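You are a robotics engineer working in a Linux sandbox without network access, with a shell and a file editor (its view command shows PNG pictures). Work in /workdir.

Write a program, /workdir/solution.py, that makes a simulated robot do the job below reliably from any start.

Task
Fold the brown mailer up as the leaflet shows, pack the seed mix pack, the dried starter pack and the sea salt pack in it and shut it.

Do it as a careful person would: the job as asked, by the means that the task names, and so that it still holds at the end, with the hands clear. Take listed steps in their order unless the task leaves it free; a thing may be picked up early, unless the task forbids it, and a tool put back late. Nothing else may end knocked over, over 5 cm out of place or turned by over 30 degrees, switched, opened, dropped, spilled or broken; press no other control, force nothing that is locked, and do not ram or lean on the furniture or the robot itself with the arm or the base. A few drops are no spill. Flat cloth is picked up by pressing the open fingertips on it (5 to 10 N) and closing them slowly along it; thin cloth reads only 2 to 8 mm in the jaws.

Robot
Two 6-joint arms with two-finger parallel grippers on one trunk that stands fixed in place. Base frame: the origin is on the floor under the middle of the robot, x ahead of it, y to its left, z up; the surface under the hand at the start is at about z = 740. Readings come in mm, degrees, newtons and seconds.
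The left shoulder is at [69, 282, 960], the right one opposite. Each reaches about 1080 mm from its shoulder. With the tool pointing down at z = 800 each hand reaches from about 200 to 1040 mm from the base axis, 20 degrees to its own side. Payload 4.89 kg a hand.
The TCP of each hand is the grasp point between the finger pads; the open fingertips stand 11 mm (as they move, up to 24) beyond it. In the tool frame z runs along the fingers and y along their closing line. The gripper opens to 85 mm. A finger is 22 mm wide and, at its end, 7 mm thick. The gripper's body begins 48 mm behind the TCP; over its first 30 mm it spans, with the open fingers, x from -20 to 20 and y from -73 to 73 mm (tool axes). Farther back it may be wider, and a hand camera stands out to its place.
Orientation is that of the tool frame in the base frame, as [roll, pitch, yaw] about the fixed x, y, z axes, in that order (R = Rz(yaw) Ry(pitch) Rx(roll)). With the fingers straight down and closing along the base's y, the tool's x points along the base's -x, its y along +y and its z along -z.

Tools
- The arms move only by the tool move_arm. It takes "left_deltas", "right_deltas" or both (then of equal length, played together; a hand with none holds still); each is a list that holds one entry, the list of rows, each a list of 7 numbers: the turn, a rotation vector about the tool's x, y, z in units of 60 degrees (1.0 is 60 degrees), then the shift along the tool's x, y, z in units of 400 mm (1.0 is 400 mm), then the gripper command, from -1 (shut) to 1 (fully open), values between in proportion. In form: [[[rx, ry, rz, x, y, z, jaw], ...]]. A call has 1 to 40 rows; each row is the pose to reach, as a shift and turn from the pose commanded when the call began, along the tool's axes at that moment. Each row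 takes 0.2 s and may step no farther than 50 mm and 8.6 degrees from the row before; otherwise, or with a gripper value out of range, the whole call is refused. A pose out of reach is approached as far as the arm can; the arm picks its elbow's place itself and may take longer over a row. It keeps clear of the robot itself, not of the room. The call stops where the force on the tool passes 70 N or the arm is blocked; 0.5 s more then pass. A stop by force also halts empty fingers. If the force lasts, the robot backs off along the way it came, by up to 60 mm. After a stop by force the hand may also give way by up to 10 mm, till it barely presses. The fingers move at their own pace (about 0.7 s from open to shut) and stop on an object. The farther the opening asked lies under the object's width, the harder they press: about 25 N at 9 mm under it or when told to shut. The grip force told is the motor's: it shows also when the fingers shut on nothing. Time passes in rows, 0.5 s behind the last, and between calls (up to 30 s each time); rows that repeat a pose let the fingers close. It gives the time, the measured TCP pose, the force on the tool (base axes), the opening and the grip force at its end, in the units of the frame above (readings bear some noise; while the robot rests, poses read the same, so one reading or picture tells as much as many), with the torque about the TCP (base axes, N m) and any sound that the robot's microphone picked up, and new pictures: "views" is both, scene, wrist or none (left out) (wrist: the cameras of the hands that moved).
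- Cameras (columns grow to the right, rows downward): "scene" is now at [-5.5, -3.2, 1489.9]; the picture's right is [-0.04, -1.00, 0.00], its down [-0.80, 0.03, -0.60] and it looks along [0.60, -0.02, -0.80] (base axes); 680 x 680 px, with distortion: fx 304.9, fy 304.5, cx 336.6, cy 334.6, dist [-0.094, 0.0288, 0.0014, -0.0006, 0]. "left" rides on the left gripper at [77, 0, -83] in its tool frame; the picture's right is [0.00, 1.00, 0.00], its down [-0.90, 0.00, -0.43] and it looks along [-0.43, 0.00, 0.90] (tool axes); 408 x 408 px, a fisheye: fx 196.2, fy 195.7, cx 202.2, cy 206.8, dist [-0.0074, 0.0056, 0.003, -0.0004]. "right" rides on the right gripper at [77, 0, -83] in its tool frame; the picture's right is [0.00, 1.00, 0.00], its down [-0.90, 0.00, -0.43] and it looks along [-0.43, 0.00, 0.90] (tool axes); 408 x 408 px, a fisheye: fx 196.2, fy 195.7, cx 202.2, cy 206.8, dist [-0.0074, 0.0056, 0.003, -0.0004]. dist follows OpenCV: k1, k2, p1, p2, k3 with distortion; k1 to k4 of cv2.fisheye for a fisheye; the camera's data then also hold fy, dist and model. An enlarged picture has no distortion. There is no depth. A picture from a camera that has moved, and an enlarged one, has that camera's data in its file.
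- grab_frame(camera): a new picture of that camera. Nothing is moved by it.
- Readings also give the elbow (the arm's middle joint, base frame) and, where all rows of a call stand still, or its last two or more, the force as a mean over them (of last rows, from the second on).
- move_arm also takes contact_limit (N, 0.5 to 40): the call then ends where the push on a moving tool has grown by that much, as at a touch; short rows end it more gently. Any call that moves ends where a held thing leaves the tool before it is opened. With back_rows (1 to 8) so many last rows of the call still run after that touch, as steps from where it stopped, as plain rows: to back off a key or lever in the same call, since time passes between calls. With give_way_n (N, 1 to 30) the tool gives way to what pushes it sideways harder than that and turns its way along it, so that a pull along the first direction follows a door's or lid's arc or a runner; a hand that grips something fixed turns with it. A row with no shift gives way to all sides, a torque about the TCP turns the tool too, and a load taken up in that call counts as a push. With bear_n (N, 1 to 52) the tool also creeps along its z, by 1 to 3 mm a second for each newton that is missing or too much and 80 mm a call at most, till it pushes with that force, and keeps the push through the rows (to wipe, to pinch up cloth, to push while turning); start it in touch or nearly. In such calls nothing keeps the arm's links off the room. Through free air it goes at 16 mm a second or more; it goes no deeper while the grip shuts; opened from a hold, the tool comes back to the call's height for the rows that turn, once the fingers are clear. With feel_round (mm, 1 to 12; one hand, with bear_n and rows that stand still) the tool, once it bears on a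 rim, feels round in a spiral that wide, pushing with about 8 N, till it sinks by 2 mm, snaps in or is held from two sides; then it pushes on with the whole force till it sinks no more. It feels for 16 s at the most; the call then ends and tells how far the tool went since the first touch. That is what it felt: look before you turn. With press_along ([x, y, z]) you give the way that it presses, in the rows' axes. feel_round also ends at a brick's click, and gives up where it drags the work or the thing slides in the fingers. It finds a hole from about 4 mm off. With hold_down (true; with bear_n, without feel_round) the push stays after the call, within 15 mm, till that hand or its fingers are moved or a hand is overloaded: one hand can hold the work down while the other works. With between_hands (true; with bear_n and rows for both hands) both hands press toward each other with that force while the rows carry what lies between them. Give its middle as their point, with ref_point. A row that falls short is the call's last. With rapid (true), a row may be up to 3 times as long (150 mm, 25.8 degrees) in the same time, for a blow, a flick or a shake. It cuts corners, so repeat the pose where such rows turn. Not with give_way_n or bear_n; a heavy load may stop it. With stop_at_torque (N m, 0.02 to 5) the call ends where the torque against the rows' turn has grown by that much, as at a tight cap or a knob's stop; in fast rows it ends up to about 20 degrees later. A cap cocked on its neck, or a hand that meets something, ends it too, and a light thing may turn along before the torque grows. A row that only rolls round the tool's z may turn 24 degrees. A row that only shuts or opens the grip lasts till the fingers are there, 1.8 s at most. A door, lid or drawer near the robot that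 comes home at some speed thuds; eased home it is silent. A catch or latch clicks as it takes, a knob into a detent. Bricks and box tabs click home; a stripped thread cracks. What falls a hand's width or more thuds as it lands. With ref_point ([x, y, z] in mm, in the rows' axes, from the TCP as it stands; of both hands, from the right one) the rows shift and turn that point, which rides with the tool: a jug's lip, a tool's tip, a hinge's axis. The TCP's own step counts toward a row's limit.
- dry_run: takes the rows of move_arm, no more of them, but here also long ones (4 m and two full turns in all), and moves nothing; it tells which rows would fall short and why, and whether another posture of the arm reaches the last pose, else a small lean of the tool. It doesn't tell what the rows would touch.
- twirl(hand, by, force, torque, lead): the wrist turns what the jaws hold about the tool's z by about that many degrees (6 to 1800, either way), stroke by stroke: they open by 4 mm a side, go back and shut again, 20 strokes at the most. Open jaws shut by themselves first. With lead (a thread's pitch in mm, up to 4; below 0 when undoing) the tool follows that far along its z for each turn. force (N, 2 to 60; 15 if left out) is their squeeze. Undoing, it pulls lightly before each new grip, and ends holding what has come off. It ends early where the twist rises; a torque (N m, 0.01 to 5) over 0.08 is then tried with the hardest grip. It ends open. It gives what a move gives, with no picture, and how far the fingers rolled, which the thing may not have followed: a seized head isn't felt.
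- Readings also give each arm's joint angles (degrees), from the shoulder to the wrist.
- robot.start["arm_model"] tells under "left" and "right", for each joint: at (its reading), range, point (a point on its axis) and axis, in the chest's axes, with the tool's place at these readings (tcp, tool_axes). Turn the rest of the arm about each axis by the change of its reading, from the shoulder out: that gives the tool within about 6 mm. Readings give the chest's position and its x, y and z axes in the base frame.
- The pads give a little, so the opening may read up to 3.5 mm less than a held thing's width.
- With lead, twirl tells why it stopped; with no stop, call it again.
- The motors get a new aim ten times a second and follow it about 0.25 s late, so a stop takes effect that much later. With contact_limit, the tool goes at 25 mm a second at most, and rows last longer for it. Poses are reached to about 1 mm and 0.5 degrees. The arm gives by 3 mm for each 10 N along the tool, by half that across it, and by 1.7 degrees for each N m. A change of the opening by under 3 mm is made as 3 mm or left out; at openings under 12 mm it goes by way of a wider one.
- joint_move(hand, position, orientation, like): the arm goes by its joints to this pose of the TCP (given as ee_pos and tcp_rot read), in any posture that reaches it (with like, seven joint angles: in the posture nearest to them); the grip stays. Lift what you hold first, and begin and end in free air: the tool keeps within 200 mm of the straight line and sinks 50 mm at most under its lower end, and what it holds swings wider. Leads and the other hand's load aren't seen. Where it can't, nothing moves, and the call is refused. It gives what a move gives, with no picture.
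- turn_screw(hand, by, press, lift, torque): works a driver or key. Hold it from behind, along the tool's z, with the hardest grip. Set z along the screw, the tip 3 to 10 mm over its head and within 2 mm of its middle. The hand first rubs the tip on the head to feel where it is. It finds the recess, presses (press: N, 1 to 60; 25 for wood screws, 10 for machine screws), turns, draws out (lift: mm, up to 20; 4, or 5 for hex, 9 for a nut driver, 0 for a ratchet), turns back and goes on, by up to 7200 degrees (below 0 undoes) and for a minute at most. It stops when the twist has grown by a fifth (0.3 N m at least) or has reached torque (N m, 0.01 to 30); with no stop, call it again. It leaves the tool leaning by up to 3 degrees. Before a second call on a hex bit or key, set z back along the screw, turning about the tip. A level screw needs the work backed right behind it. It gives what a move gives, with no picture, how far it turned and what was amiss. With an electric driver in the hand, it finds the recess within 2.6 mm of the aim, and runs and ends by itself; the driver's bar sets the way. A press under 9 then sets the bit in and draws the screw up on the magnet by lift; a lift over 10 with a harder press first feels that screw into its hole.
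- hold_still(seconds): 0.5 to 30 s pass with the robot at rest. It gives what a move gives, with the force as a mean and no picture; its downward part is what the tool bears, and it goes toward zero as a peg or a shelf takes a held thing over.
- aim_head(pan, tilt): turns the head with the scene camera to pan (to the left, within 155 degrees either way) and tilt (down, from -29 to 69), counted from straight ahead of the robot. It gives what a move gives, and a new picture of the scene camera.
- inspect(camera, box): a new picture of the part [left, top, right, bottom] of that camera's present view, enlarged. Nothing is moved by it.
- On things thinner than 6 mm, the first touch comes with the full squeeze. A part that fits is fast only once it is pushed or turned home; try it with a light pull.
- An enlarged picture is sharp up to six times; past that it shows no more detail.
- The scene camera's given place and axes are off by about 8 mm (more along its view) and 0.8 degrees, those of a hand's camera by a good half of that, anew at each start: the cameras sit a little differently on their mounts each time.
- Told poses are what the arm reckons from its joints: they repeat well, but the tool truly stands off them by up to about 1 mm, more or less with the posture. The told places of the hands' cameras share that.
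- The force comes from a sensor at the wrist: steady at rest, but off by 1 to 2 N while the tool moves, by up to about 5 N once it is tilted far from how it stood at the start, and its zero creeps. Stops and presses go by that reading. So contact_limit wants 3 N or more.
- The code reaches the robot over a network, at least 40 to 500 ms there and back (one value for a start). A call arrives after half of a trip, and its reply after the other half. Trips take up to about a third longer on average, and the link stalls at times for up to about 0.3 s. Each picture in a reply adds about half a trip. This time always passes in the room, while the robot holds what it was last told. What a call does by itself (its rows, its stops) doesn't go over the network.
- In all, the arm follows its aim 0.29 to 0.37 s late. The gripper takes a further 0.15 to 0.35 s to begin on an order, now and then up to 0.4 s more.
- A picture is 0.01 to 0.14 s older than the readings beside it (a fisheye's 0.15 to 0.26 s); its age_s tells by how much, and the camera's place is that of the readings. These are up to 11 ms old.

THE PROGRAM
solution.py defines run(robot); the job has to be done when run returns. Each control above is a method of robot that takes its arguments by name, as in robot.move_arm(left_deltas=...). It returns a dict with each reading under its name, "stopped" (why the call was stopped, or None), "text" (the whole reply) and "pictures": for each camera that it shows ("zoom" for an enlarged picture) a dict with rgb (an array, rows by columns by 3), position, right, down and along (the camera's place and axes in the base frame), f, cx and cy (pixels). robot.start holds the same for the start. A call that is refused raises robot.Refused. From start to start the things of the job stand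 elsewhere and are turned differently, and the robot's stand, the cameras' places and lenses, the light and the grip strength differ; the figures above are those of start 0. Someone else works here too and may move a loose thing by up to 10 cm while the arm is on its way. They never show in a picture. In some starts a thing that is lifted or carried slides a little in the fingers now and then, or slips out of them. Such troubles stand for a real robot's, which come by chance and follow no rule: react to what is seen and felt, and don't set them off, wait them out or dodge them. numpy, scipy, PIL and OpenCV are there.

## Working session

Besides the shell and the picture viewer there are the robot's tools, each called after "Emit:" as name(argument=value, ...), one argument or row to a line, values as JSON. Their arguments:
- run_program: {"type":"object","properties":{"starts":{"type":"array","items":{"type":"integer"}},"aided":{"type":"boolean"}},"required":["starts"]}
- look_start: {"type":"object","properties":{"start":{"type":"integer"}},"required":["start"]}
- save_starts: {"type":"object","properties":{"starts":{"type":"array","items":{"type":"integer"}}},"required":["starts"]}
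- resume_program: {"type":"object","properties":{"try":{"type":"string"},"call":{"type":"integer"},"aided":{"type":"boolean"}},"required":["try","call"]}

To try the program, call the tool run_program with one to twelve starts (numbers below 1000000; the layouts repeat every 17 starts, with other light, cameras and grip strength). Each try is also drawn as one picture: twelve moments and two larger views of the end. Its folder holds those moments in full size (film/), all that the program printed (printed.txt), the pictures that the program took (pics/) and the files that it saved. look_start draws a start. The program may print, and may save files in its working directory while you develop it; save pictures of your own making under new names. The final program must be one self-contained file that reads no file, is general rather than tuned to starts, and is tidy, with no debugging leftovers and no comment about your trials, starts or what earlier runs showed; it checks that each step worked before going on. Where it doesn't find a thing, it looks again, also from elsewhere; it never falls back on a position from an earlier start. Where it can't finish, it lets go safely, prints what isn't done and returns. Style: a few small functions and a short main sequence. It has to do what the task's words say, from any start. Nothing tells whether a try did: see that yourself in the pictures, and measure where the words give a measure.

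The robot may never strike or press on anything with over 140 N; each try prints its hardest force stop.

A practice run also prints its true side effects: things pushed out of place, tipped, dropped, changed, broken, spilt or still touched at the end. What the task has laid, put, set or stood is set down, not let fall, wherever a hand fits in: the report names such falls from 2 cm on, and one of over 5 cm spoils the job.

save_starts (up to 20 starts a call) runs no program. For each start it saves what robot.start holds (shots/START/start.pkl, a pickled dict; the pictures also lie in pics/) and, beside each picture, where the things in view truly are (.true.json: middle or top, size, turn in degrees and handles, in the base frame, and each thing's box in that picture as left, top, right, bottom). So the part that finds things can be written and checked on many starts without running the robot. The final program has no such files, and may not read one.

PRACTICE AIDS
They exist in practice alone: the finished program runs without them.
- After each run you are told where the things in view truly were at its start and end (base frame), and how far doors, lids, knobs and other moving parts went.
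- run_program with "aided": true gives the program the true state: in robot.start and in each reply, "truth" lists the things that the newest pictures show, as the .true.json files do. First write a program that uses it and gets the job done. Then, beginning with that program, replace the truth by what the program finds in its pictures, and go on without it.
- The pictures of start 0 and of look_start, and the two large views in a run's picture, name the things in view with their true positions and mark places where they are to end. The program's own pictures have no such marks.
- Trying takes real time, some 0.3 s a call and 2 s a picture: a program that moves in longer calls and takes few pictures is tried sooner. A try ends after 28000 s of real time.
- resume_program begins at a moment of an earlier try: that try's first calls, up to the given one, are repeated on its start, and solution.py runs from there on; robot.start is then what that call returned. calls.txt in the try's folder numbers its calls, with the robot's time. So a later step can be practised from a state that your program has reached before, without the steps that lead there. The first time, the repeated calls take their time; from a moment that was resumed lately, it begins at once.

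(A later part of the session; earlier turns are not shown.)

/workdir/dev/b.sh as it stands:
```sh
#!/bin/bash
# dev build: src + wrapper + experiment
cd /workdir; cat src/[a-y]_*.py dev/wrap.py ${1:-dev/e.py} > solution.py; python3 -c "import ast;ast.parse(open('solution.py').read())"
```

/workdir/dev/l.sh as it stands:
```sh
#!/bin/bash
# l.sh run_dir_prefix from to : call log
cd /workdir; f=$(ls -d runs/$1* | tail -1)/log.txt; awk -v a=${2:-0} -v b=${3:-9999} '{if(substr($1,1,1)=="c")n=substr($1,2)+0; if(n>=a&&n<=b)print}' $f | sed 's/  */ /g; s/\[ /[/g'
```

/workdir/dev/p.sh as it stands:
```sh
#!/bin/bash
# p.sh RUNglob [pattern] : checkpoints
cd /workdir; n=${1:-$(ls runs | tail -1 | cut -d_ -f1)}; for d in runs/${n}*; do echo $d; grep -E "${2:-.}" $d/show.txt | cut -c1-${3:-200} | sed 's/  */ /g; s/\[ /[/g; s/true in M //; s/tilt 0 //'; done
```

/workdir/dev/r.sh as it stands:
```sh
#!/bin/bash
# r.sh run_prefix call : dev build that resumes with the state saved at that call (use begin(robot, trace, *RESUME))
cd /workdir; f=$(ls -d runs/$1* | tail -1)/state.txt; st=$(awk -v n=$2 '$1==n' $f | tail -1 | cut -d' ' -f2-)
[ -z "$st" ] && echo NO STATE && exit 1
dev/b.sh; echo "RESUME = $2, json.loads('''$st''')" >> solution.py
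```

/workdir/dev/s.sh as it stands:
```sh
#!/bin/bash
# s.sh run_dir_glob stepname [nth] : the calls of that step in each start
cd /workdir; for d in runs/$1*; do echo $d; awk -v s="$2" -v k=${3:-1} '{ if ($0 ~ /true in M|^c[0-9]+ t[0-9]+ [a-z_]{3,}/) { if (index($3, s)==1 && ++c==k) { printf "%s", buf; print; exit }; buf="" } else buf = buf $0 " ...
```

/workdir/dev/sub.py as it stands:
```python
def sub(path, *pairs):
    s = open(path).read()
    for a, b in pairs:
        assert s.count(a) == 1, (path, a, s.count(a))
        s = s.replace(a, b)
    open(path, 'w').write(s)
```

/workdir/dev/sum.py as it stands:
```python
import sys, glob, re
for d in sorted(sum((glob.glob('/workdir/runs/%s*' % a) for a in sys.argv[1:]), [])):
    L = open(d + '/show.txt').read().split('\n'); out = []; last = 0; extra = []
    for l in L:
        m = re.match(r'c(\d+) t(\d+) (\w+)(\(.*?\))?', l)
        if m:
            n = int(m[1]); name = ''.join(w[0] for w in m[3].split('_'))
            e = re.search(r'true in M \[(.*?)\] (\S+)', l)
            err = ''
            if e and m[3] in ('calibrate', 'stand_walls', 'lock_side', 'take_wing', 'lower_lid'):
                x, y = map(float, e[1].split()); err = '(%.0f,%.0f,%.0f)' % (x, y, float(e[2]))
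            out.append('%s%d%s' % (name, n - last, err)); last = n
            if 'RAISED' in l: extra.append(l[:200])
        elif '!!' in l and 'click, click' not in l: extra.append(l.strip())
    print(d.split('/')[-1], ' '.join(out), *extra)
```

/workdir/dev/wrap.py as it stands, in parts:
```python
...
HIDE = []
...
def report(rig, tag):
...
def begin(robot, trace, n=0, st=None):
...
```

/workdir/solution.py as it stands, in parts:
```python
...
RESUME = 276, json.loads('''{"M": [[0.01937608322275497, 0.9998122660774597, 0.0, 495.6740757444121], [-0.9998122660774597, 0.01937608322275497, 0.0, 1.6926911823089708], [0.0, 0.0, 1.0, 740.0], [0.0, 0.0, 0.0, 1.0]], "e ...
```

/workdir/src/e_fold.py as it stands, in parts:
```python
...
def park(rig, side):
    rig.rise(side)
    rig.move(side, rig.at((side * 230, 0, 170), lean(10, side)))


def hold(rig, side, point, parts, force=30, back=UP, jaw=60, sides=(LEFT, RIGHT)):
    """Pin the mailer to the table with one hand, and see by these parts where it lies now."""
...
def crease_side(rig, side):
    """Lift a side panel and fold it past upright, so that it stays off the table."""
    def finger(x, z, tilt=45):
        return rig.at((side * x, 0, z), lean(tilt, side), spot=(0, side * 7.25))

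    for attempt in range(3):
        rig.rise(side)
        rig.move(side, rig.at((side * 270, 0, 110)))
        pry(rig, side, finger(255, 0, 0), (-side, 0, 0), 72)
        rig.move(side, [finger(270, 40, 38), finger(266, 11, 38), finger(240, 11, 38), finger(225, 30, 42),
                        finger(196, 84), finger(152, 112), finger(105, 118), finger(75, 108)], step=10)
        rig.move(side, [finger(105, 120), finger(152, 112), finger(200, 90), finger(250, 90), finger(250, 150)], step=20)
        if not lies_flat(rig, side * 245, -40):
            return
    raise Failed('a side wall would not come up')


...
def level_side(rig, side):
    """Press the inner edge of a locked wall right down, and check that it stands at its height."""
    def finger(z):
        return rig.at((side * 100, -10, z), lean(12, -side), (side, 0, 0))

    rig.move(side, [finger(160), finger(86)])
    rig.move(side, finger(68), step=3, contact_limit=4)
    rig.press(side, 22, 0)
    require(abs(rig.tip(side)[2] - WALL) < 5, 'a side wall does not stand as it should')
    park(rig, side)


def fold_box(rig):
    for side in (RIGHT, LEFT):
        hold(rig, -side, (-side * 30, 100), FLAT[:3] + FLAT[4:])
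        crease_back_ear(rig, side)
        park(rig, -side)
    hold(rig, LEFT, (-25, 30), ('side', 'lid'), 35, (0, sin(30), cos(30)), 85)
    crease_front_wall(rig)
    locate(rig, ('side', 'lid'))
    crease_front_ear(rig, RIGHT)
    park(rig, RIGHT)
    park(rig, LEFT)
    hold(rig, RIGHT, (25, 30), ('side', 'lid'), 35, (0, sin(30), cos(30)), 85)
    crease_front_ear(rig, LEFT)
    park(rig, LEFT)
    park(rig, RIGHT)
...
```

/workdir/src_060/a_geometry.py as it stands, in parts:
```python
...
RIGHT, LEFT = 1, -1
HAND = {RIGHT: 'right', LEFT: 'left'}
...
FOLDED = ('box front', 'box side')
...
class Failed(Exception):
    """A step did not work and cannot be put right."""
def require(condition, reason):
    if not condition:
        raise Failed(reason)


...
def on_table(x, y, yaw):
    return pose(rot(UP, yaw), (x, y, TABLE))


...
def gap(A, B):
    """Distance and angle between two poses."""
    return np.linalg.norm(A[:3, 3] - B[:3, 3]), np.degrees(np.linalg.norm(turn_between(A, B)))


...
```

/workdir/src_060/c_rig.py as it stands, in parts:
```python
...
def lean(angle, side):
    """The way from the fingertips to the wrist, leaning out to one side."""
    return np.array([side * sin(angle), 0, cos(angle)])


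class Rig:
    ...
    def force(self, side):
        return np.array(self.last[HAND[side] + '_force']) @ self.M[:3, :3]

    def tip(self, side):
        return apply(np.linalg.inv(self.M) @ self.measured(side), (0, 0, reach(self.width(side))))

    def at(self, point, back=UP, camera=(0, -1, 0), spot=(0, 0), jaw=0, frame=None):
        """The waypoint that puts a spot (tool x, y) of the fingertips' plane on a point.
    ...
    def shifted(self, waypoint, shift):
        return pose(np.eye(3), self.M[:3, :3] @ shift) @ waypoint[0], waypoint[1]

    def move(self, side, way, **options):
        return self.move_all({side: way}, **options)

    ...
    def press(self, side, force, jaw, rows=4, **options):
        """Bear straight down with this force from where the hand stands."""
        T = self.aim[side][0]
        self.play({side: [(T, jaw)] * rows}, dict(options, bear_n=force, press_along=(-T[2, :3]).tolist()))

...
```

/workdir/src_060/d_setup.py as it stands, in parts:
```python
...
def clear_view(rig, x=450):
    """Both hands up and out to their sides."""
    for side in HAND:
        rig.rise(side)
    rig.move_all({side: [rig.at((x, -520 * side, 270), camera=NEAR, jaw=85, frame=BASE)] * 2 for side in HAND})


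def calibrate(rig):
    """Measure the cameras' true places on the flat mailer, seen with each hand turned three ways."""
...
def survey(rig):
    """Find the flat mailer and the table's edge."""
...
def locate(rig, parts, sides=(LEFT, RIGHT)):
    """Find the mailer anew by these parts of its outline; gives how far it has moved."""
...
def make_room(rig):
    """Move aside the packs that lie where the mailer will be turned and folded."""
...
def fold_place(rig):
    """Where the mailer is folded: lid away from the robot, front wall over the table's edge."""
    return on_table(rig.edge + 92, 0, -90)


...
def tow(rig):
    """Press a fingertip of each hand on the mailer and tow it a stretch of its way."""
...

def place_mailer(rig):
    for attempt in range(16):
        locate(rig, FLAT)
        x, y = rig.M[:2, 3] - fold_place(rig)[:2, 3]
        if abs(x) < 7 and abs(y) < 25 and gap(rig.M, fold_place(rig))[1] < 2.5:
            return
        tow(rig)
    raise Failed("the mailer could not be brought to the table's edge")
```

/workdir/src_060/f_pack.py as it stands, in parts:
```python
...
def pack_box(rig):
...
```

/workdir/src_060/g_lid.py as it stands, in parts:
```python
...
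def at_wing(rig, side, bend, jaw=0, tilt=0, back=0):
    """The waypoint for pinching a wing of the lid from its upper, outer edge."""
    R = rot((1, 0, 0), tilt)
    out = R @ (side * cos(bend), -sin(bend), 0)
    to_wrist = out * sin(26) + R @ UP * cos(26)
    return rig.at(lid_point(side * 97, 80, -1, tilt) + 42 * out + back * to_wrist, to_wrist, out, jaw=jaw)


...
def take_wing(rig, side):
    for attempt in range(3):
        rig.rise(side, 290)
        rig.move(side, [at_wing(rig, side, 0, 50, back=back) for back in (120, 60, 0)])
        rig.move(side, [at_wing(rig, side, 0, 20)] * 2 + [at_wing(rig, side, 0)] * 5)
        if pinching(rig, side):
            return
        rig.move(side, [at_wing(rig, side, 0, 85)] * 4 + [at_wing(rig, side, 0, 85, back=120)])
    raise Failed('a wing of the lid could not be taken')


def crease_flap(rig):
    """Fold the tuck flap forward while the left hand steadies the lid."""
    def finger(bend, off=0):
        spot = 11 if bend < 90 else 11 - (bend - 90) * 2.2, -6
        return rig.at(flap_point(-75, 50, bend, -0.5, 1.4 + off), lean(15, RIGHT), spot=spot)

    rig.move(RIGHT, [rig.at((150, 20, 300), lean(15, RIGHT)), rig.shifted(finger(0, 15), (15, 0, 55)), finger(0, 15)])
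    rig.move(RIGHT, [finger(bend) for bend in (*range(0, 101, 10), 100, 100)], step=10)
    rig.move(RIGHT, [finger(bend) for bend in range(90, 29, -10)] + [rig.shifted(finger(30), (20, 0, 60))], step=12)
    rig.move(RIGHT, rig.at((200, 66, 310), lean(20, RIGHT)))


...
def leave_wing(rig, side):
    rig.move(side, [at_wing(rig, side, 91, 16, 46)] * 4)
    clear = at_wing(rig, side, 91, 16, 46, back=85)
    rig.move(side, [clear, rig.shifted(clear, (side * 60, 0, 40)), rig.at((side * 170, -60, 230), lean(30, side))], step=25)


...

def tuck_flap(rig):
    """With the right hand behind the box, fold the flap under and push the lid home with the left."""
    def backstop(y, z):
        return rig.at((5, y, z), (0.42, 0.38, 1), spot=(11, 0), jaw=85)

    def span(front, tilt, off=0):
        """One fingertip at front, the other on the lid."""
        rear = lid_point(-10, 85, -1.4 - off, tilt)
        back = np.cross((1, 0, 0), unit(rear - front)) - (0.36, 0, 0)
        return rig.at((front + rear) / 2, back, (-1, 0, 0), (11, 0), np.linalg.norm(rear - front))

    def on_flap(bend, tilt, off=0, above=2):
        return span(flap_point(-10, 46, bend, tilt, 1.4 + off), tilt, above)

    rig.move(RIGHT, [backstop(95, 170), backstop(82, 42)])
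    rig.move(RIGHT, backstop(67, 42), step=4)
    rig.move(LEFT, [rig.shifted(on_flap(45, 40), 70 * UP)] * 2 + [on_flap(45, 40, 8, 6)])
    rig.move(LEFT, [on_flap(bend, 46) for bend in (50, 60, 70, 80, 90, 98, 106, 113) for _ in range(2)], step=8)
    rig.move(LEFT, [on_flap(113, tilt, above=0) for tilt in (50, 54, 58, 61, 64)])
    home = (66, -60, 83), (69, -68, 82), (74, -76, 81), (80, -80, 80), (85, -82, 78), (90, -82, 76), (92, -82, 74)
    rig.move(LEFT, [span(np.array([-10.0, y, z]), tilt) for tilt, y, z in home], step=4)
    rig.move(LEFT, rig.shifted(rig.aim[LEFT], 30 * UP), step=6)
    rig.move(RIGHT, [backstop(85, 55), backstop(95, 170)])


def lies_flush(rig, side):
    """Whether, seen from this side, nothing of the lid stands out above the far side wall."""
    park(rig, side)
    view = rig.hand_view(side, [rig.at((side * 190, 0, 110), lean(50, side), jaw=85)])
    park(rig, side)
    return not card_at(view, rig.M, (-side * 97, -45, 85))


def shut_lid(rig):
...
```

View /workdir/pics/s.png

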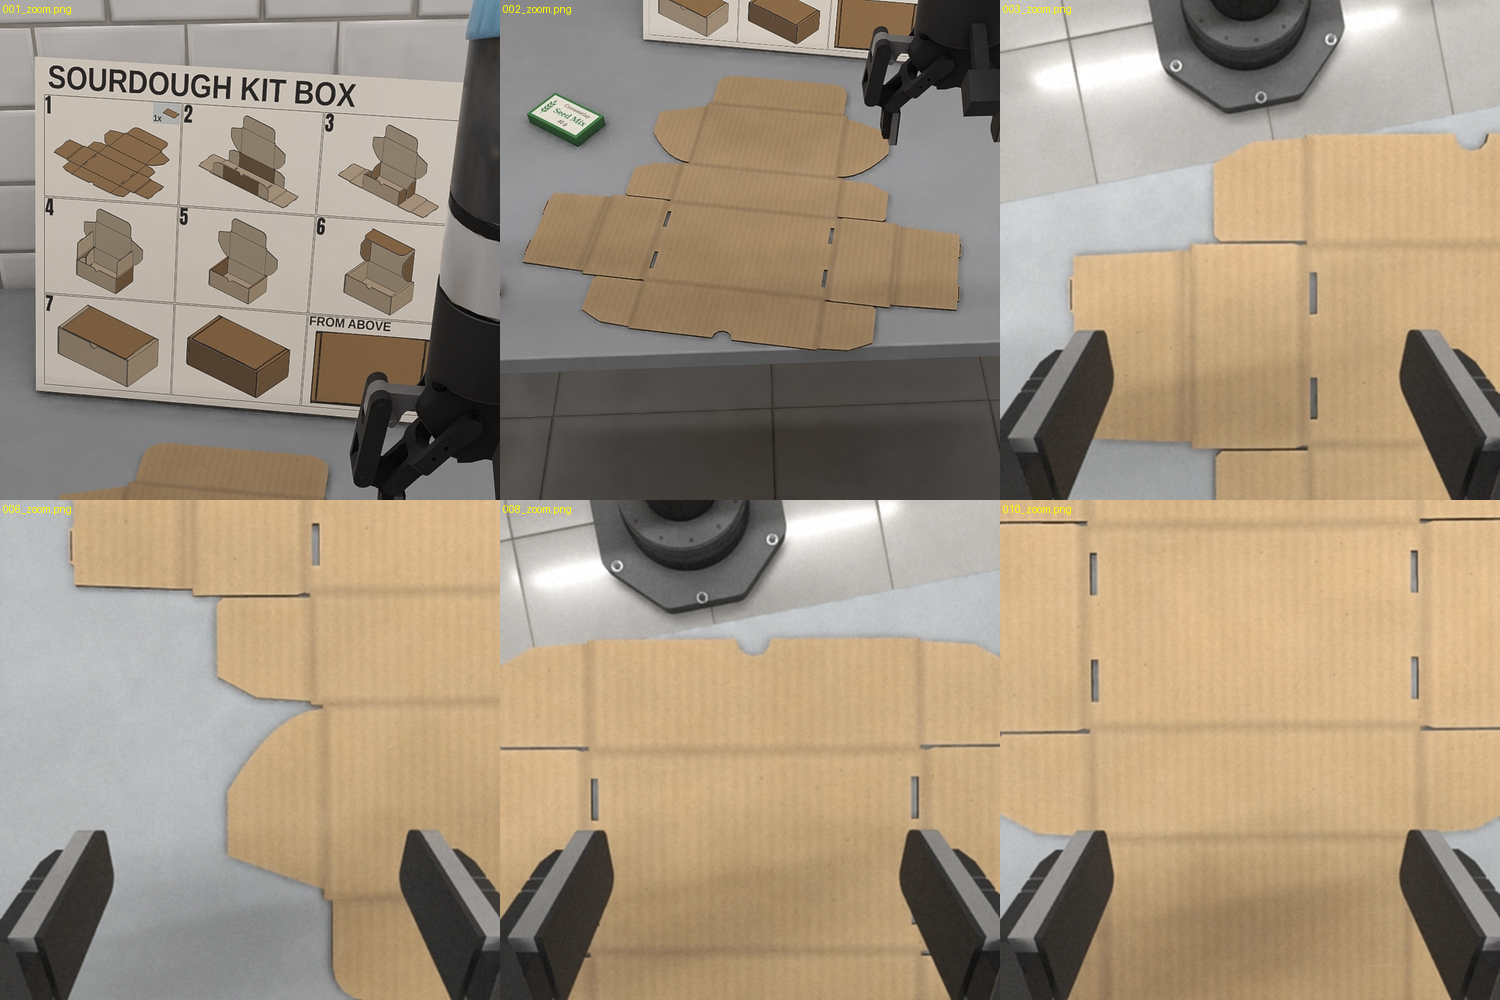

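```bash
cd /workdir && for r in 056 057 060; do dev/s.sh $r crease_flap | cut -c1-150; done | head -120
```

```text
runs/056_start11
c375 t671 r n19 goal [-80.8 94.4 248.4] at [-81.4 94.1 247.2] w0.0 F[-0.3 0.1 1.3] 
c376 t675 r n14 goal [-80.8 6. 191.7] at [-81.2 6.6 193.2] w0.0 F[0.2 1.7 4.7] 
c377 t678 r n14 goal [-60.8 54.2 302.8] at [-60.1 53.6 302.5] w0.0 F[-0.2 0.7 1. ] 
c378 t680 r n7 goal [200. 66. 310.] at [199.9 65.5 309.1] w0.0 F[-0.2 0.2 1.5] 
c379 t680 crease_flap true in M [-0.2 3.9] 0.8 tilt 0 |BW=90 FW=89 TF=48 tabl(100.2,0.5)
runs/056_start14
c390 t684 r n18 goal [-80.8 94.4 248.4] at [-81.3 94.4 248.1] w0.0 F[-0.4 -1.4 0.7] 
c391 t688 r n14 goal [-80.8 6. 191.7] at [-80.8 7. 193.3] w0.0 F[-0.9 -0. 5.3] 
c392 t691 r n14 goal [-60.8 54.2 302.8] at [-60.9 55. 302.3] w0.0 F[-0.3 -1.4 1.2] 
c393 t694 r n7 goal [200. 66. 310.] at [200. 66.1 310.1] w0.0 F[-1.2 -2.3 1.1] 
c394 t694 crease_flap true in M [-1.1 1. ] -0.8 tilt 0 |BW=90 FW=89 TF=49 tabl(100.4,0.6)
runs/056_start15
c351 t662 r n19 goal [-80.8 94.4 248.4] at [-80.4 94.4 248.3] w0.0 F[-1.1 -1.1 1.2] 
c352 t665 r n14 goal [-80.8 6. 191.7] at [-80.9 7.3 193.6] w0.0 F[-0.5 0.5 3.6] 
c353 t669 r n14 goal [-60.8 54.2 302.8] at [-60.3 54.7 302.7] w0.0 F[-1. -0.9 -0.2] 
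c354 t671 r n7 goal [200. 66. 310.] at [199.9 65.8 309.9] w0.0 F[-1.7 -0.8 0.2] 
c355 t671 crease_flap true in M [0.1 3.5] -0.1 tilt 0 |BW=90 FW=89 TF=48 tabl(100.2,0.5)
runs/056_start5
c301 t625 r n19 goal [-80.8 94.4 248.4] at [-81.3 94.6 248.3] w0.0 F[0.9 -1. -0.5] 
c302 t628 r n14 goal [-80.8 6. 191.7] at [-81.2 6.5 193.7] w0.0 F[0.8 1.3 3.5] 
c303 t632 r n14 goal [-60.8 54.2 302.8] at [-60.9 53.9 302.6] w0.0 F[0.9 -0.9 -0.9] 
c304 t635 r n7 goal [200. 66. 310.] at [199.8 65.3 310.1] w0.0 F[0.6 -0.9 -0.5] 
c305 t635 crease_flap true in M [-0.9 1.3] -0.9 tilt 0 |BW=90 FW=89 TF=49 tabl(100.4,-0.1)
runs/056_start6
c394 t667 r n18 goal [-80.8 94.4 248.4] at [-81. 94.7 248.8] w0.0 F[0.1 0.2 -0.3] 
c395 t670 r n14 goal [-80.8 6. 191.7] at [-81.1 6.9 193.6] w0.0 F[-0.1 1.7 2.6] 
c396 t674 r n14 goal [-60.8 54.2 302.8] at [-60.7 54.8 302.4] w0.0 F[-0.5 -0. -0.8] 
c397 t676 r n7 goal [200. 66. 310.] at [199.7 65.5 310. ] w0.0 F[-0.3 0.7 -0.6] 
c398 t676 crease_flap true in M [-0.1 2. ] -0.4 tilt 0 |BW=90 FW=89 TF=48 tabl(100.2,0.2)
runs/056_start8
c393 t683 r n18 goal [-80.8 94.4 248.4] at [-80.8 95. 246.6] w0.0 F[-0.1 -0. -0.2] 
c394 t686 r n14 goal [-80.8 6. 191.7] at [-80.2 7.6 192.4] w0.0 F[-0.1 1.6 2.9] 
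c395 t690 r n14 goal [-60.8 54.2 302.8] at [-60.1 54.3 301.7] w0.0 F[0.2 0.4 -0.9] 
c396 t692 r n7 goal [200. 66. 310.] at [200.2 66.2 309.4] w0.0 F[0.1 -0.2 -0.6] 
c397 t692 crease_flap true in M [0.8 2.5] -0.1 tilt 0 |BW=90 FW=89 TF=49 tabl(100.3,0.7)
runs/057_start0
c342 t630 r n19 goal [-80.8 94.4 248.4] at [-80.4 94.6 246.8] w0.0 F[1.1 -0.7 0.6] 
c343 t634 r n16 goal [-80.8 6. 191.7] at [-80.9 6.2 192.5] w0.0 F[1.1 1.1 3.5] 
c344 t638 r n14 goal [-60.8 54.2 302.8] at [-60.8 53.7 301.6] w0.0 F[0.5 -0.2 0.2] 
c345 t641 r n7 goal [200. 66. 310.] at [199. 66.7 309.6] w0.0 F[1.1 -1. 0.2] 
c346 t641 crease_flap true in M [0.3 1.9] 0.4 tilt 0 |BW=90 FW=89 TF=50 tabl(100.2,0.4)
runs/057_start1
c329 t703 r n18 goal [-80.8 94.4 248.4] at [-80.8 93.9 247.1] w0.0 F[0.9 0.8 1.1] 
c330 t707 r n16 goal [-80.8 6. 191.7] at [-81.1 6.6 193.6] w0.0 F[1.1 1.8 4.2] 
c331 t711 r n14 goal [-60.8 54.2 302.8] at [-60.8 54.1 302.3] w0.0 F[0.8 0.7 0.6] 
c332 t713 r n7 goal [200. 66. 310.] at [200.4 65.8 310. ] w0.0 F[0.5 0.5 0.5] 
c333 t713 crease_flap true in M [0.6 3.5] 0.3 tilt 0 |BW=90 FW=89 TF=50 tabl(100.4,0.8)
runs/057_start13
runs/057_start16
c356 t692 r n18 goal [-80.8 94.4 248.4] at [-80.7 94.6 248.7] w0.0 F[0.8 -0.9 1. ] 
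c357 t696 r n16 goal [-80.8 6. 191.7] at [-80.9 7.2 193.2] w0.0 F[0.8 0.8 4.2] 
c358 t700 r n14 goal [-60.8 54.2 302.8] at [-60.9 54.7 302.7] w0.0 F[0.8 -1.2 0.8] 
c359 t702 r n7 goal [200. 66. 310.] at [200.7 66.5 309.6] w0.0 F[0.6 -1.5 1. ] 
c360 t702 crease_flap true in M [-0.3 1.3] -0.3 tilt 0 |BW=90 FW=89 TF=50 tabl(100.2,0.6)
runs/057_start9
c370 t669 r n18 goal [-80.8 94.4 248.4] at [-80.9 94.4 247.4] w0.0 F[0.4 -0.4 1.4] 
c371 t673 r n16 goal [-80.8 6. 191.7] at [-80.5 6.1 192.5] w0.0 F[-0.8 1.5 3.5] 
c372 t676 r n14 goal [-60.8 54.2 302.8] at [-60.5 54.3 301.9] w0.0 F[-0.1 0.1 0.3] 
c373 t679 r n7 goal [200. 66. 310.] at [200. 65.7 309.6] w0.0 F[-0.7 0.4 1.1] 
c374 t679 crease_flap true in M [0.4 3.2] -0.2 tilt 0 |BW=90 FW=89 TF=50 tabl(100.2,0.3)
runs/060_start13
c331 t677 r n18 goal [-80.8 94.4 248.4] at [-81.4 94.3 248.2] w0.0 F[0.3 -0.4 1. ] 
c332 t681 r n16 goal [-80.8 6. 191.7] at [-80.6 6.7 193.3] w0.0 F[0.7 0.4 4.1] 
c333 t685 r n14 goal [-60.8 54.2 302.8] at [-60.4 53.9 302.5] w0.0 F[1. -0.5 0.8] 
c334 t687 r n7 goal [200. 66. 310.] at [199.7 66.4 310. ] w0.0 F[0.6 -0.6 0.8] 
c335 t687 crease_flap true in M [-0.7 3. ] -0.6 tilt 0 |BW=90 FW=89 TF=50 tabl(100.4,0.3)
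runs/060_start19
c347 t703 r n18 goal [-80.8 94.4 248.4] at [-81.2 94.2 247.6] w0.0 F[-0.8 0.3 -0.4] 
c348 t707 r n16 goal [-80.8 6. 191.7] at [-80.9 6.3 193. ] w0.0 F[-0.3 1.5 3.3] 
c349 t710 r n14 goal [-60.8 54.2 302.8] at [-61.1 54.4 302.6] w0.0 F[-0.9 -0.1 -0.8] 
c350 t713 r n7 goal [200. 66. 310.] at [200. 65.6 309.4] w0.0 F[-1.1 -0.1 -0.9] 
c351 t713 crease_flap true in M [0.8 3.7] 0.5 tilt 0 |BW=90 FW=89 TF=50 tabl(100.2,0.4)
runs/060_start23
c338 t751 r n18 goal [-80.8 94.4 248.4] at [-81.6 94.3 248.6] w0.0 F[-1.9 -0. -1. ] 
c339 t755 r n16 goal [-80.8 6. 191.7] at [-81.2 6.1 194.1] w0.0 F[-2.6 1.2 1.7] 
c340 t759 r n14 goal [-60.8 54.2 302.8] at [-60.3 54.6 303.3] w0.0 F[-1.9 -0.1 -1.3] 
c341 t762 r n7 goal [200. 66. 310.] at [200.1 65.8 310.4] w0.0 F[-1.3 0.5 -0.8] 
c342 t762 crease_flap true in M [-0.4 3.1] 0.2 tilt 0 |BW=90 FW=89 TF=50 tabl(100.4,0.4)
runs/060_start29
c342 t710 r n18 goal [-80.8 94.4 248.4] at [-80.4 95.1 247.3] w0.0 F[0.4 -1.3 -0.9] 
c343 t714 r n16 goal [-80.8 6. 191.7] at [-81.1 7.3 193.2] w0.0 F[0.8 0.6 2.6] 
c344 t718 r n14 goal [-60.8 54.2 302.8] at [-60.1 54.7 301.7] w0.0 F[-0.2 -1.1 -1.1] 
c345 t720 r n7 goal [200. 66. 310.] at [200. 65.8 309.3] w0.0 F[-0.3 -0.8 -1.1] 
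c346 t720 crease_flap true in M [-1.9 1.6] -0.5 tilt 0 |BW=90 FW=89 TF=50 tabl(100.2,0.5)
runs/060_start32
c347 t707 r n19 goal [-80.8 94.4 248.4] at [-80.8 94.5 247.8] w0.0 F[0.3 1. 0.5] 
c348 t711 r n16 goal [-80.8 6. 191.7] at [-81.3 7. 192.8] w0.0 F[0.8 2.6 3.3] 
c349 t715 r n14 goal [-60.8 54.2 302.8] at [-60.9 54.4 301.8] w0.0 F[0.4 1.1 0.1] 
c350 t717 r n7 goal [200. 66. 310.] at [200.7 66.7 309.7] w0.0 F[0.5 1.2 -0.6] 
c351 t717 crease_flap true in M [-0.8 2.3] -0.3 tilt 0 |BW=90 FW=89 TF=51 tabl(100.2,0.5)
```

```bash
cd /workdir && python3 dev/sum.py 060 | cut -c1-900; dev/p.sh 060_start32 . 220 | tail -50
```

```text
060_start13 c19(-0,0,-0) s1 mr20 pm26 c19(0,-0,0) cbe19 cbe23 cfw21 cfe8 cfe15 cs23 sw15(-0,0,-0) rs5 ls10(1,-2,-3) cs18 rs4 ls7(-0,-3,-0) pi21 pib5 pi17 pib5 pi17 pib6 tw6(-1,-0,-1) cf5 tw3(-1,3,-0) ll3(-1,4,-0) sw9 tf9 sl12
060_start19 c19(-0,1,-0) s1 mr20 pm44 c19(1,-1,-0) cbe19 cbe22 cfw20 cfe8 cfe16 cs22 sw15(0,-0,-0) rs5 ls9(0,-1,-2) cs18 rs4 ls8(1,-3,-1) pi21 pib5 pi17 pib5 pi17 pib6 tw6(-0,-0,-0) cf5 tw3(-0,3,-0) ll3(0,4,-0) sw9 tf9 sl12
060_start23 c19(-0,-1,0) s1 mr22 pm32 c19(-1,0,0) cbe20 cbe21 cfw21 cfe8 cfe15 cs23 sw15(-1,0,-0) rs5 ls10(-1,0,-1) cs17 rs4 ls8(-1,-3,0) pi21 pib5 pi17 pib5 pi17 pib6 tw6(-1,0,0) cf5 tw3(-0,3,-0) ll3(-0,4,0) sw9 tf9 sl12
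060_start29 c19(-1,1,-0) s1 mr35 pm8 c19(-1,1,-0) cbe32 cbe22 cfw22 cfe8 cfe15 cs23 sw15(-2,2,-1) rs5 ls9(-0,1,-2) cs17 rs4 ls10(-2,-2,-0) pi21 pib5 pi17 pib5 pi17 pib6 tw6(-1,-0,-0) cf5 tw3(-1,3,-0) ll3(-0,4,0) sw9 tf9 sl12
060_start32 c19(1,-1,-1) s1 mr20 pm44 c19(-2,-0,-0) cbe19 cbe21 cfw21 cfe8 cfe15 cs24 sw16(-2,-0,-1) rs5 ls9(1,-2,-1) cs17 rs4 ls7(-2,-3,-1) pi21 pib5 pi17 pib5 pi17 pib6 tw6(-2,-1,-1) cf5 tw3(-1,2,0) ll3(-1,2,-0) sw9 tf9 sl12
c103 t206 calibrate -> True [-1.6 -0.5] -0.3 |
 card scene (150, 85, 2.7) 0.05
c122 t248 crease_back_ear(1,) [-1.8 0.3] -0.2 |RBE=91
 card scene (-150, 85, 2.7) 0.04
c143 t292 crease_back_ear(-1,) [-1.3 0.1] -0.4 |LBE=91 RBE=90
 card scene (60, -90, 2.7) 0.04
c164 t331 crease_front_wall [-0.9 5.2] 1.0 |FW=71 LBE=91 RBE=90
 card right (140, -82, 45) 0.07
c172 t351 crease_front_ear(1,) [-1.8 0. ] -0.3 |FW=67 LBE=91 RBE=90 RFE=93
 card left (-140, -82, 45) 0.06
c187 t387 crease_front_ear(-1,) [-1.4 0.1] -0.5 |FW=67 LBE=91 LFE=93 RBE=90 RFE=93
 card scene (245, -40, 2.7) 0.02
c211 t436 crease_side(1,) [-2.3 0.4] -0.3 |FW=67 LBE=91 LFE=93 RBE=90 RFE=93 RIW=24 ROW=39
c227 t468 stand_walls [-2.2 -0.5] -0.6 |BW=90 FW=80 LBE=96 LFE=94 L=-4 RBE=90 RFE=93 ROW=39
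c232 t481 roll_side(1,) [-2.2 -0.5] -0.6 |BW=86 LBE=97 LFE=93 RBE=91 RFE=93 RIW=112 ROW=90 RWT=14
 !! c238 heard: click, click
c241 t504 lock_side(1,) [0.8 -1.5] -1.2 |FW=87 LBE=94 LFE=92 RBE=90 RFE=90 RIW=93 ROW=90 RWT=87 tabr(100.3,0.8)
 card scene (-245, -40, 2.7) 0.00
c258 t538 crease_side(-1,) [-2.1 -3.2] -0.8 |BW=87 FW=88 LIW=17 LWT=6 RBE=90 RFE=90 RIW=94 ROW=90 RWT=87 tabr(101.6,0.8)
c262 t549 roll_side(-1,) [-1.1 -3.2] -0.9 |LBE=91 LFE=93 LIW=43 LOW=90 LWT=78 RBE=90 RFE=90 RIW=94 ROW=90 RWT=87 tabr(101.5,0.8)
 !! c266 heard: click, click
c269 t566 lock_side(-1,) [-2.1 -3.2] -0.6 |LBE=90 LFE=90 LIW=90 LOW=90 LWT=89 RBE=90 RFE=90 RIW=94 ROW=90 RWT=86 tabr(101.5,0.8) tabl(100.2,0.5)
 >> c285 seed mix pack [936. 391. 748.] -> [936. 391. 768.] tilt 0
 >> c286 seed mix pack [936. 391. 768.] -> [600. -52. 797.] tilt 16
 >> c287 seed mix pack [600. -52. 797.] -> [600. -57. 760.] tilt 16
c290 t607 put_in(-1, 'seed mix', 58) [-0.8 -2.9] -0.3 |BW=89 FW=89 LWT=89 RIW=94 ROW=90 RWT=85 tabr(100.3,1.0)
c295 t615 packs_in_box(-1,) -> ['seed mix'] [-0.8 -2.9] -0.3 |BW=89 FW=89 LIW=90 LOW=90 LWT=89 RWT=85 tabl(100.2,0.5)
 >> c307 dried starter pack [670. 458. 748.] -> [669. 458. 768.] tilt 0
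 >> c308 dried starter pack [669. 458. 768.] -> [600. 51. 794.] tilt 16
 >> c309 dried starter pack [600. 51. 794.] -> [600. 57. 758.] tilt 16
c312 t645 put_in(-1, 'dried starter', -58) [-0.9 -2.6] -0.3 |BW=89 FW=89 LIW=90 LOW=90 LWT=89 RWT=85 tabl(100.2,0.5)
c317 t652 packs_in_box(-1,) -> ['seed mix', 'dried starter'] [-0.9 -2.6] -0.3 |BW=89 FW=89 LIW=90 LOW=90 LWT=89 RWT=85 tabl(100.2,0.5)
 >> c329 sea salt pack [734. -370. 748.] -> [734. -370. 769.] tilt 0
 >> c330 sea salt pack [734. -370. 769.] -> [601. -1. 785.] tilt 0
 >> c331 sea salt pack [601. -1. 785.] -> [601. 0. 761.] tilt 0
c334 t682 put_in(1, 'sea salt', 0) [-0.8 -2.9] -0.4 |BW=89 FW=89 LIW=90 LWT=89 RIW=94 ROW=90 RWT=85 tabr(100.3,1.0)
c340 t690 packs_in_box(1,) -> ['seed mix', 'dried starter', 'sea salt'] [-0.8 -2.9] -0.4 |BW=89 FW=89 LWT=89 RIW=94 ROW=90 RWT=85 tabr(100.3,1.0)
c346 t702 take_wing(-1,) [-1.8 -0.7] -1.3 |BW=89 FW=89 tabl(100.2,0.5)
c351 t717 crease_flap [-0.8 2.3] -0.3 |BW=90 FW=89 TF=51 tabl(100.2,0.5)
c354 t724 take_wing(1,) [-0.8 2.3] 0.2 | tabr(100.3,1.0) tabl(100.2,0.5)
 >> c355 brown mailer [602. 0. 742.] -> [621. 0. 742.] tilt 0
 >> c355 seed mix pack [605. -61. 751.] -> [624. -61. 751.] tilt 0
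 >> c355 dried starter pack [605. 58. 751.] -> [623. 58. 751.] tilt 0
 >> c355 sea salt pack [606. -1. 751.] -> [624. -1. 751.] tilt 0
c357 t731 lower_lid [-0.7 2.3] -0.1 |LLW=91 RLW=91 tabr(100.3,1.0) tabl(100.2,0.5)
c366 t754 start_wings [0.3 0.3] -0.3 |BW=91 FW=90 LLW=88 L=44 RLW=88 TF=50 tabr(100.3,1.0)
c375 t775 tuck_flap [-0.7 -1.7] -0.3 |BW=91 FW=89 LLW=89 L=91 RLW=89 TF=89
 card left (97, -45, 85) 0.00
 card right (-97, -45, 85) -0.00
c387 t795 shut_lid [-0.7 -1.7] -0.6 |LLW=89 RLW=89 tabr(100.3,1.0) tabl(100.2,0.5)
```

```bash
cd /workdir && head -c 1500 runs/061_start9/calls.txt; echo; tail -25 runs/061_start9/calls.txt | cut -c1-160; cat runs/061_start9/state.txt | cut -c1-60; dev/l.sh 061 290 302
```

```text
1 2.6 s move_arm
2 3.7 s aim_head
3 3.9 s inspect
4 4.6 s inspect
5 8.4 s move_arm
6 8.6 s grab_frame
7 12.4 s move_arm
8 12.5 s grab_frame
9 16.3 s move_arm
10 16.4 s grab_frame
11 20.6 s move_arm
12 24.4 s move_arm
13 24.7 s grab_frame
14 28.5 s move_arm
15 28.6 s grab_frame
16 32.4 s move_arm
17 32.5 s grab_frame
18 36.8 s move_arm
19 37.5 s inspect
20 37.7 s inspect
21 39.0 s move_arm
22 39.0 s inspect
23 39.3 s inspect
24 39.6 s inspect
25 42.7 s move_arm
26 42.8 s grab_frame
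27 45.1 s move_arm
28 45.2 s grab_frame
29 46.4 s move_arm
30 47.8 s move_arm
31 50.5 s move_arm
32 51.6 s move_arm
33 54.0 s move_arm
34 55.6 s move_arm
35 58.4 s move_arm
36 58.5 s inspect
37 58.7 s inspect
38 59.0 s inspect
39 62.4 s move_arm
40 62.5 s grab_frame
41 64.8 s move_arm
42 64.9 s grab_frame
43 66.1 s move_arm
44 67.5 s move_arm
45 70.0 s move_arm
46 71.1 s move_arm
47 72.7 s move_arm
48 74.2 s move_arm
49 76.2 s move_arm
50 77.8 s move_arm
51 79.9 s move_arm
52 80.0 s inspect
53 80.3 s inspect
54 80.6 s inspect
55 83.9 s move_arm
56 84.0 s grab_frame
57 86.0 s move_arm
58 86.2 s grab_frame
59 87.4 s move_arm
60 88.8 s move_arm
61 91.3 s move_arm
62 92.5 s move_arm
63 93.7 s move_arm
64 95.2 s move_arm
65 97.2 s move_arm
66 98.8 s move_arm
67 102.0 s move_arm
68 102.1 s inspect
69 102.3 s inspect
70 102.7 s inspect
71 102.9 s inspect
72 103.1 s inspect
73 107.2 s move_arm
74 109.1 s move_arm
75 110.5 s move_arm
76 113.1 s move_arm
77 114.5 s move_arm
78 114.7 s inspect
79 117.2 s move_
278 520.9 s move_arm
279 522.6 s move_arm
280 524.6 s move_arm
281 526.6 s move_arm
282 528.8 s move_arm
283 530.4 s move_arm
284 530.5 s inspect
285 532.8 s move_arm
286 534.4 s move_arm
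287 535.9 s move_arm
288 537.5 s move_arm
289 539.1 s move_arm
290 539.2 s inspect
291 542.9 s move_arm
292 544.7 s move_arm
293 546.2 s move_arm
294 547.6 s move_arm
295 550.8 s move_arm
296 550.9 s inspect
297 554.5 s move_arm
298 556.4 s move_arm
299 558.0 s move_arm
300 559.4 s move_arm
301 562.5 s move_arm
302 562.6 s inspect
284 {"M": [[0.01937608322275497, 0.9998122660774597, 0.0, 49
290 {"M": [[0.01937608322275497, 0.9998122660774597, 0.0, 49
296 {"M": [[0.01937608322275497, 0.9998122660774597, 0.0, 49
302 {"M": [[0.01937608322275497, 0.9998122660774597, 0.0, 49
c290 t539 free true in M [-0.3 -0.7] -1.7 tilt 0 |LIW=93 LOW=90 LWT=86 RIW=94 ROW=90 RWT=85 tabr(100.3,1.0) tabl(100.4,0.9)
c291 t543 r n14 goal [100. -10. 86.] at [99.5 -10.1 85.7] w0.0 F[-0.3 -1.6 -0.5] 
c292 t545 r n6 cont=4 goal [100. -10. 68.] at [99.7 -10. 74.2] w0.0 F[-0.2 -0.7 1.3] the force on the tool changed by as muc
c293 t546 r n4 bear=22 goal [99.7 -10. 74.2] at [98.8 -10.2 72.7] w0.0 F[-1.3 -4.9 18.9] 
c294 t548 r n3 goal [98.8 -10.2 160. ] at [99.7 -10. 152. ] w0.0 F[-0.2 -0.9 0.3] 
c295 t551 r n12 goal [230. 0. 170.] at [230.3 0.6 170.2] w0.0 F[-0.5 -1.2 0.4] 
c296 t551 level_side(1,) true in M [-0.3 -0.7] -1.7 tilt 0 |LIW=93 LOW=90 LWT=86 RIW=86 ROW=90 RWT=93 tabr(100.2,0.0) tabl(100.4,0.9)
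c297 t554 l n14 goal [-100. -10. 86.] at [-99.9 -9.9 85.5] w0.0 F[-0.2 -0.3 0. ] 
c298 t556 l n6 cont=4 goal [-100. -10. 68.] at [-99.9 -9.6 73.8] w0.0 F[-0. -0.6 1.5] the force on the tool changed by as much
c299 t558 l n4 bear=22 goal [-99.9 -9.6 73.8] at [-98.6 -9.8 72.3] w0.0 F[0. -4.3 19.8] 
c300 t559 l n3 goal [-98.6 -9.8 160. ] at [-100.5 -10.4 151.7] w0.0 F[0.3 -0.2 0. ] 
c301 t562 l n12 goal [-230. 0. 170.] at [-230. -0.1 170.1] w0.0 F[0.8 -0.7 0.5] 
c302 t562 level_side(-1,) true in M [-0.3 -0.7] -1.7 tilt 0 |LIW=86 LOW=90 LWT=93 RIW=86 ROW=90 RWT=93 tabr(100.2,0.0) tabl(100.2,0.0)
```

```bash
cd /workdir && cat > dev/e.py <<'EOF'
def go(robot):
    rig = begin(robot, '', *RESUME)
    HIDE.append('ear')
    for side in HAND:
        def finger(z):
            return rig.at((side * 100, -10, z), lean(12, -side), (side, 0, 0))
        for f in (8, 12, 16):
            rig.move(side, [finger(160), finger(86)])
            rig.move(side, finger(68), step=3, contact_limit=4)
            rig.press(side, f, 0)
            z = rig.tip(side)[2]
            park(rig, side)
            report(rig, 'f%d z%.1f' % (f, z))
    print(open('show.txt').read())
EOF
dev/r.sh 061 290 && echo ok
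```

```text
ok
```

Emit:
resume_program(
  try="061_start9",
  call=290,
  aided=true,
)

```text
start 9: the program ran to its end; ended at 611 s after 37 calls; force stops 0; side effects: none; picture: runs/062_start9/film.png
truly, at the start (base frame, mm): brown mailer middle [609.0, 0.0, 741.0], turned -113.0 degrees; seed mix pack middle [714.0, 338.0, 748.0], turned -177.0 degrees; brown mailer inside top [612.0, -1.0, 743.0], turned -113.0 degrees; dried starter pack middle [519.0, 232.0, 748.0], turned 26.0 degrees; sea salt pack middle [565.0, -388.0, 748.0], turned -137.0 degrees; brown mailer left inner wall middle [694.0, 204.0, 741.0], turned to 0.0 degrees (shut 90.0, open 0.0); brown mailer left wall top middle [679.0, 169.0, 741.0], turned to 0.0 degrees (shut 90.0, open 0.0); brown mailer right inner wall middle [524.0, -204.0, 741.0], turned to 0.0 degrees (shut 90.0, open 0.0); brown mailer left outer wall middle [664.0, 133.0, 741.0], turned to 0.0 degrees (shut 90.0, open 0.0); brown mailer left front ear middle [570.0, 161.0, 741.0], turned to -0.0 degrees (shut 90.0, open 0.0); brown mailer right wall top middle [538.0, -169.0, 741.0], turned to 0.0 degrees (shut 90.0, open 0.0); brown mailer right outer wall middle [553.0, -133.0, 741.0], turned to 0.0 degrees (shut 90.0, open 0.0); brown mailer right back ear middle [648.0, -161.0, 741.0], turned to 0.0 degrees (shut 90.0, open 0.0); brown mailer left back ear middle [751.0, 86.0, 741.0], turned to 0.0 degrees (shut 90.0, open 0.0); brown mailer right front ear middle [467.0, -86.0, 741.0], turned to -0.0 degrees (shut 90.0, open 0.0); brown mailer right lid wing middle [744.0, -190.0, 741.0], turned to 0.0 degrees (shut 90.0, open 0.0)
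truly, at the end (base frame, mm): brown mailer middle [495.0, 2.0, 741.0], turned -91.0 degrees; seed mix pack middle [707.0, 370.0, 748.0], turned 180.0 degrees; brown mailer inside top [499.0, 2.0, 743.0], turned -91.0 degrees; dried starter pack middle [572.0, 370.0, 748.0], turned 0.0 degrees; sea salt pack middle [565.0, -388.0, 748.0], turned -137.0 degrees; brown mailer right lid wing middle [561.0, -123.0, 875.0], turned to -0.2 degrees (shut 90.0, open 0.0); brown mailer left lid wing middle [564.0, 125.0, 875.0], turned to -0.0 degrees (shut 90.0, open 0.0); brown mailer left wall top middle [496.0, 107.0, 813.0], turned to 86.2 degrees (shut 90.0, open 0.0); brown mailer right wall top middle [494.0, -103.0, 813.0], turned to 84.8 degrees (shut 90.0, open 0.0); brown mailer left outer wall middle [496.0, 110.0, 777.0], turned to 89.6 degrees (shut 90.0, open 0.0); brown mailer right outer wall middle [494.0, -107.0, 777.0], turned to 89.6 degrees (shut 90.0, open 0.0); brown mailer left inner wall middle [496.0, 103.0, 778.0], turned to 93.2 degrees (shut 90.0, open 0.0); brown mailer right inner wall middle [494.0, -100.0, 778.0], turned to 94.6 degrees (shut 90.0, open 0.0); brown mailer left front ear middle [461.0, 107.0, 776.0], turned to 89.6 degrees (shut 90.0, open 0.0); brown mailer right back ear middle [530.0, -104.0, 776.0], turned to 89.6 degrees (shut 90.0, open 0.0); brown mailer left back ear middle [532.0, 107.0, 776.0], turned to 89.6 degrees (shut 90.0, open 0.0)
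truly, parts that move: brown mailer left inner wall turns from 90 (shut) to 0 (open) degrees: 0 at the start, 0 to 119.2 on the way, 93.2 at the end; brown mailer left wall top turns from 90 (shut) to 0 (open) degrees: 0 at the start, 0 to 87.3 on the way, 86.2 at the end; brown mailer right inner wall turns from 90 (shut) to 0 (open) degrees: 0 at the start, 0 to 94.6 on the way, 94.6 at the end; brown mailer left outer wall turns from 90 (shut) to 0 (open) degrees: 0 at the start, 0 to 90.3 on the way, 89.6 at the end; brown mailer left front ear turns from 90 (shut) to 0 (open) degrees: -0 at the start, -0 to 91.5 on the way, 89.6 at the end; brown mailer right wall top turns from 90 (shut) to 0 (open) degrees: 0 at the start, 0 to 86.1 on the way, 84.8 at the end; brown mailer right outer wall turns from 90 (shut) to 0 (open) degrees: 0 at the start, 0 to 90.3 on the way, 89.6 at the end; brown mailer right back ear turns from 90 (shut) to 0 (open) degrees: 0 at the start, 0 to 90 on the way, 89.6 at the end
c297 t551 f8 z74.1 true in M [-0.3 -0.7] -1.7 tilt 0 |LIW=93 LOW=90 LWT=86 RIW=94 ROW=90 RWT=85 tabr(100.3,1.0) tabl(100.4,0.9)
c303 t563 f12 z73.8 true in M [-0.3 -0.7] -1.7 tilt 0 |LIW=93 LOW=90 LWT=86 RIW=94 ROW=90 RWT=85 tabr(100.3,1.0) tabl(100.4,0.9)
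c309 t575 f16 z73.6 true in M [-0.3 -0.7] -1.7 tilt 0 |LIW=93 LOW=90 LWT=86 RIW=95 ROW=90 RWT=85 tabr(100.3,1.0) tabl(100.4,0.9)
c315 t587 f8 z73.3 true in M [-0.3 -0.7] -1.7 tilt 0 |LIW=93 LOW=90 LWT=86 RIW=95 ROW=90 RWT=85 tabr(100.3,1.0) tabl(100.3,0.9)
c321 t598 f12 z73.3 true in M [-0.3 -0.7] -1.7 tilt 0 |LIW=93 LOW=90 LWT=86 RIW=95 ROW=90 RWT=85 tabr(100.3,1.0) tabl(100.3,0.9)
c327 t610 f16 z73.0 true in M [-0.3 -0.7] -1.7 tilt 0 |LIW=93 LOW=90 LWT=86 RIW=95 ROW=90 RWT=85 tabr(100.3,1.0) tabl(100.3,0.9)

DONE
```

```bash
cd /workdir && cp -r src src_062 && python3 - <<'EOF'
import sys; sys.path.insert(0, 'dev')
from sub import sub
sub('src/e_fold.py',
    ("    rig.press(side, 22, 0)\n    require(abs(rig.tip", "    rig.press(side, 24, 0)\n    require(abs(rig.tip"),
    ("""        park(rig, -side)
    hold(rig, LEFT, (-25, 30)""", """        park(rig, -side)
    place_mailer(rig, slack=2)
    hold(rig, LEFT, (-25, 30)"""))
sub('src/d_setup.py',
    ("""def place_mailer(rig):
    for attempt in range(16):""", """def place_mailer(rig, slack=1):
    for attempt in range(16):"""),
    ("        if abs(x) < 7 and abs(y) < 25 and gap(rig.M, fold_place(rig))[1] < 2.5:",
     "        if max(abs(x) / 7, abs(y) / 25, gap(rig.M, fold_place(rig))[1] / 2.5) < slack:"))
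sub('src/g_lid.py',
    ("""[at_wing(rig, side, 0, 85, back=120)])
    raise""", """[at_wing(rig, side, 0, 85, back=120)])
        locate(rig, FOLDED)
    raise"""),
    ("""    rig.move(RIGHT, [finger(bend) for bend in range(90, 29, -10)] + [rig.shifted(finger(30), (20, 0, 60))], step=12)
""", """    push = rig.force(RIGHT)
    clear = rig.shifted(finger(30), (20, 0, 60))
    rig.move(RIGHT, [finger(bend) for bend in range(90, 29, -10)] + [clear] * 3, step=12)
    require((push - rig.force(RIGHT))[2] > 1.2, 'the tuck flap was not folded')
"""),
    ("""    tuck_flap(rig)
    require(lies_flush(rig, LEFT) and lies_flush(rig, RIGHT), 'the lid did not stay shut')
""", """    for attempt in range(2):
        tuck_flap(rig)
        if lies_flush(rig, LEFT) and lies_flush(rig, RIGHT):
            return
        locate(rig, FOLDED)
    raise Failed('the lid would not stay shut')
"""))
EOF
awk 'length > 120 {print FILENAME": "FNR": "length}' src/*.py
```

```text
src/e_fold.py: 124: 121
src/g_lid.py: 64: 124
```

```bash
cd /workdir && python3 - <<'EOF'
import sys; sys.path.insert(0, 'dev')
from sub import sub
sub('src/e_fold.py',
    ("""        rig.move(side, [finger(105, 120), finger(152, 112), finger(200, 90), finger(250, 90), finger(250, 150)], step=20)
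""", """        rig.move(side, [finger(105, 120), finger(152, 112), finger(200, 90), finger(250, 90), finger(250, 150)],
                 step=20)
"""))
sub('src/g_lid.py',
    ("""    rig.move(side, [clear, rig.shifted(clear, (side * 60, 0, 40)), rig.at((side * 170, -60, 230), lean(30, side))], step=25)
""", """    aside = rig.at((side * 170, -60, 230), lean(30, side))
    rig.move(side, [clear, rig.shifted(clear, (side * 60, 0, 40)), aside], step=25)
"""))
EOF
cat > dev/e.py <<'EOF'
_pm = place_mailer
def place_mailer(rig, slack=1):
    global fold_place
    if slack > 1:
        keep = fold_place
        fold_place = lambda rig: on_table(rig.edge + 92 + 55, 50, -90 + 14)
        tow(rig); tow(rig); rig.M = keep(rig)
        fold_place = keep
        for s in HAND: park(rig, s)
        report(rig, 'shoved')
    _pm(rig, slack)
def go(robot):
    rig = begin(robot, 'survey make_room place_mailer calibrate crease_back_ear crease_front_wall crease_front_ear crease_side stand_walls roll_side lock_side level_side put_in packs_in_box take_wing crease_flap lower_lid start_wings tuck_flap shut_lid')
    survey(rig); make_room(rig); place_mailer(rig); clear_view(rig); calibrate(rig)
    fold_box(rig); HIDE.append('ear')
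    pack_box(rig); HIDE.extend(['outer','top','inner']); shut_lid(rig)
EOF
dev/b.sh
```

```text
(no output)
```

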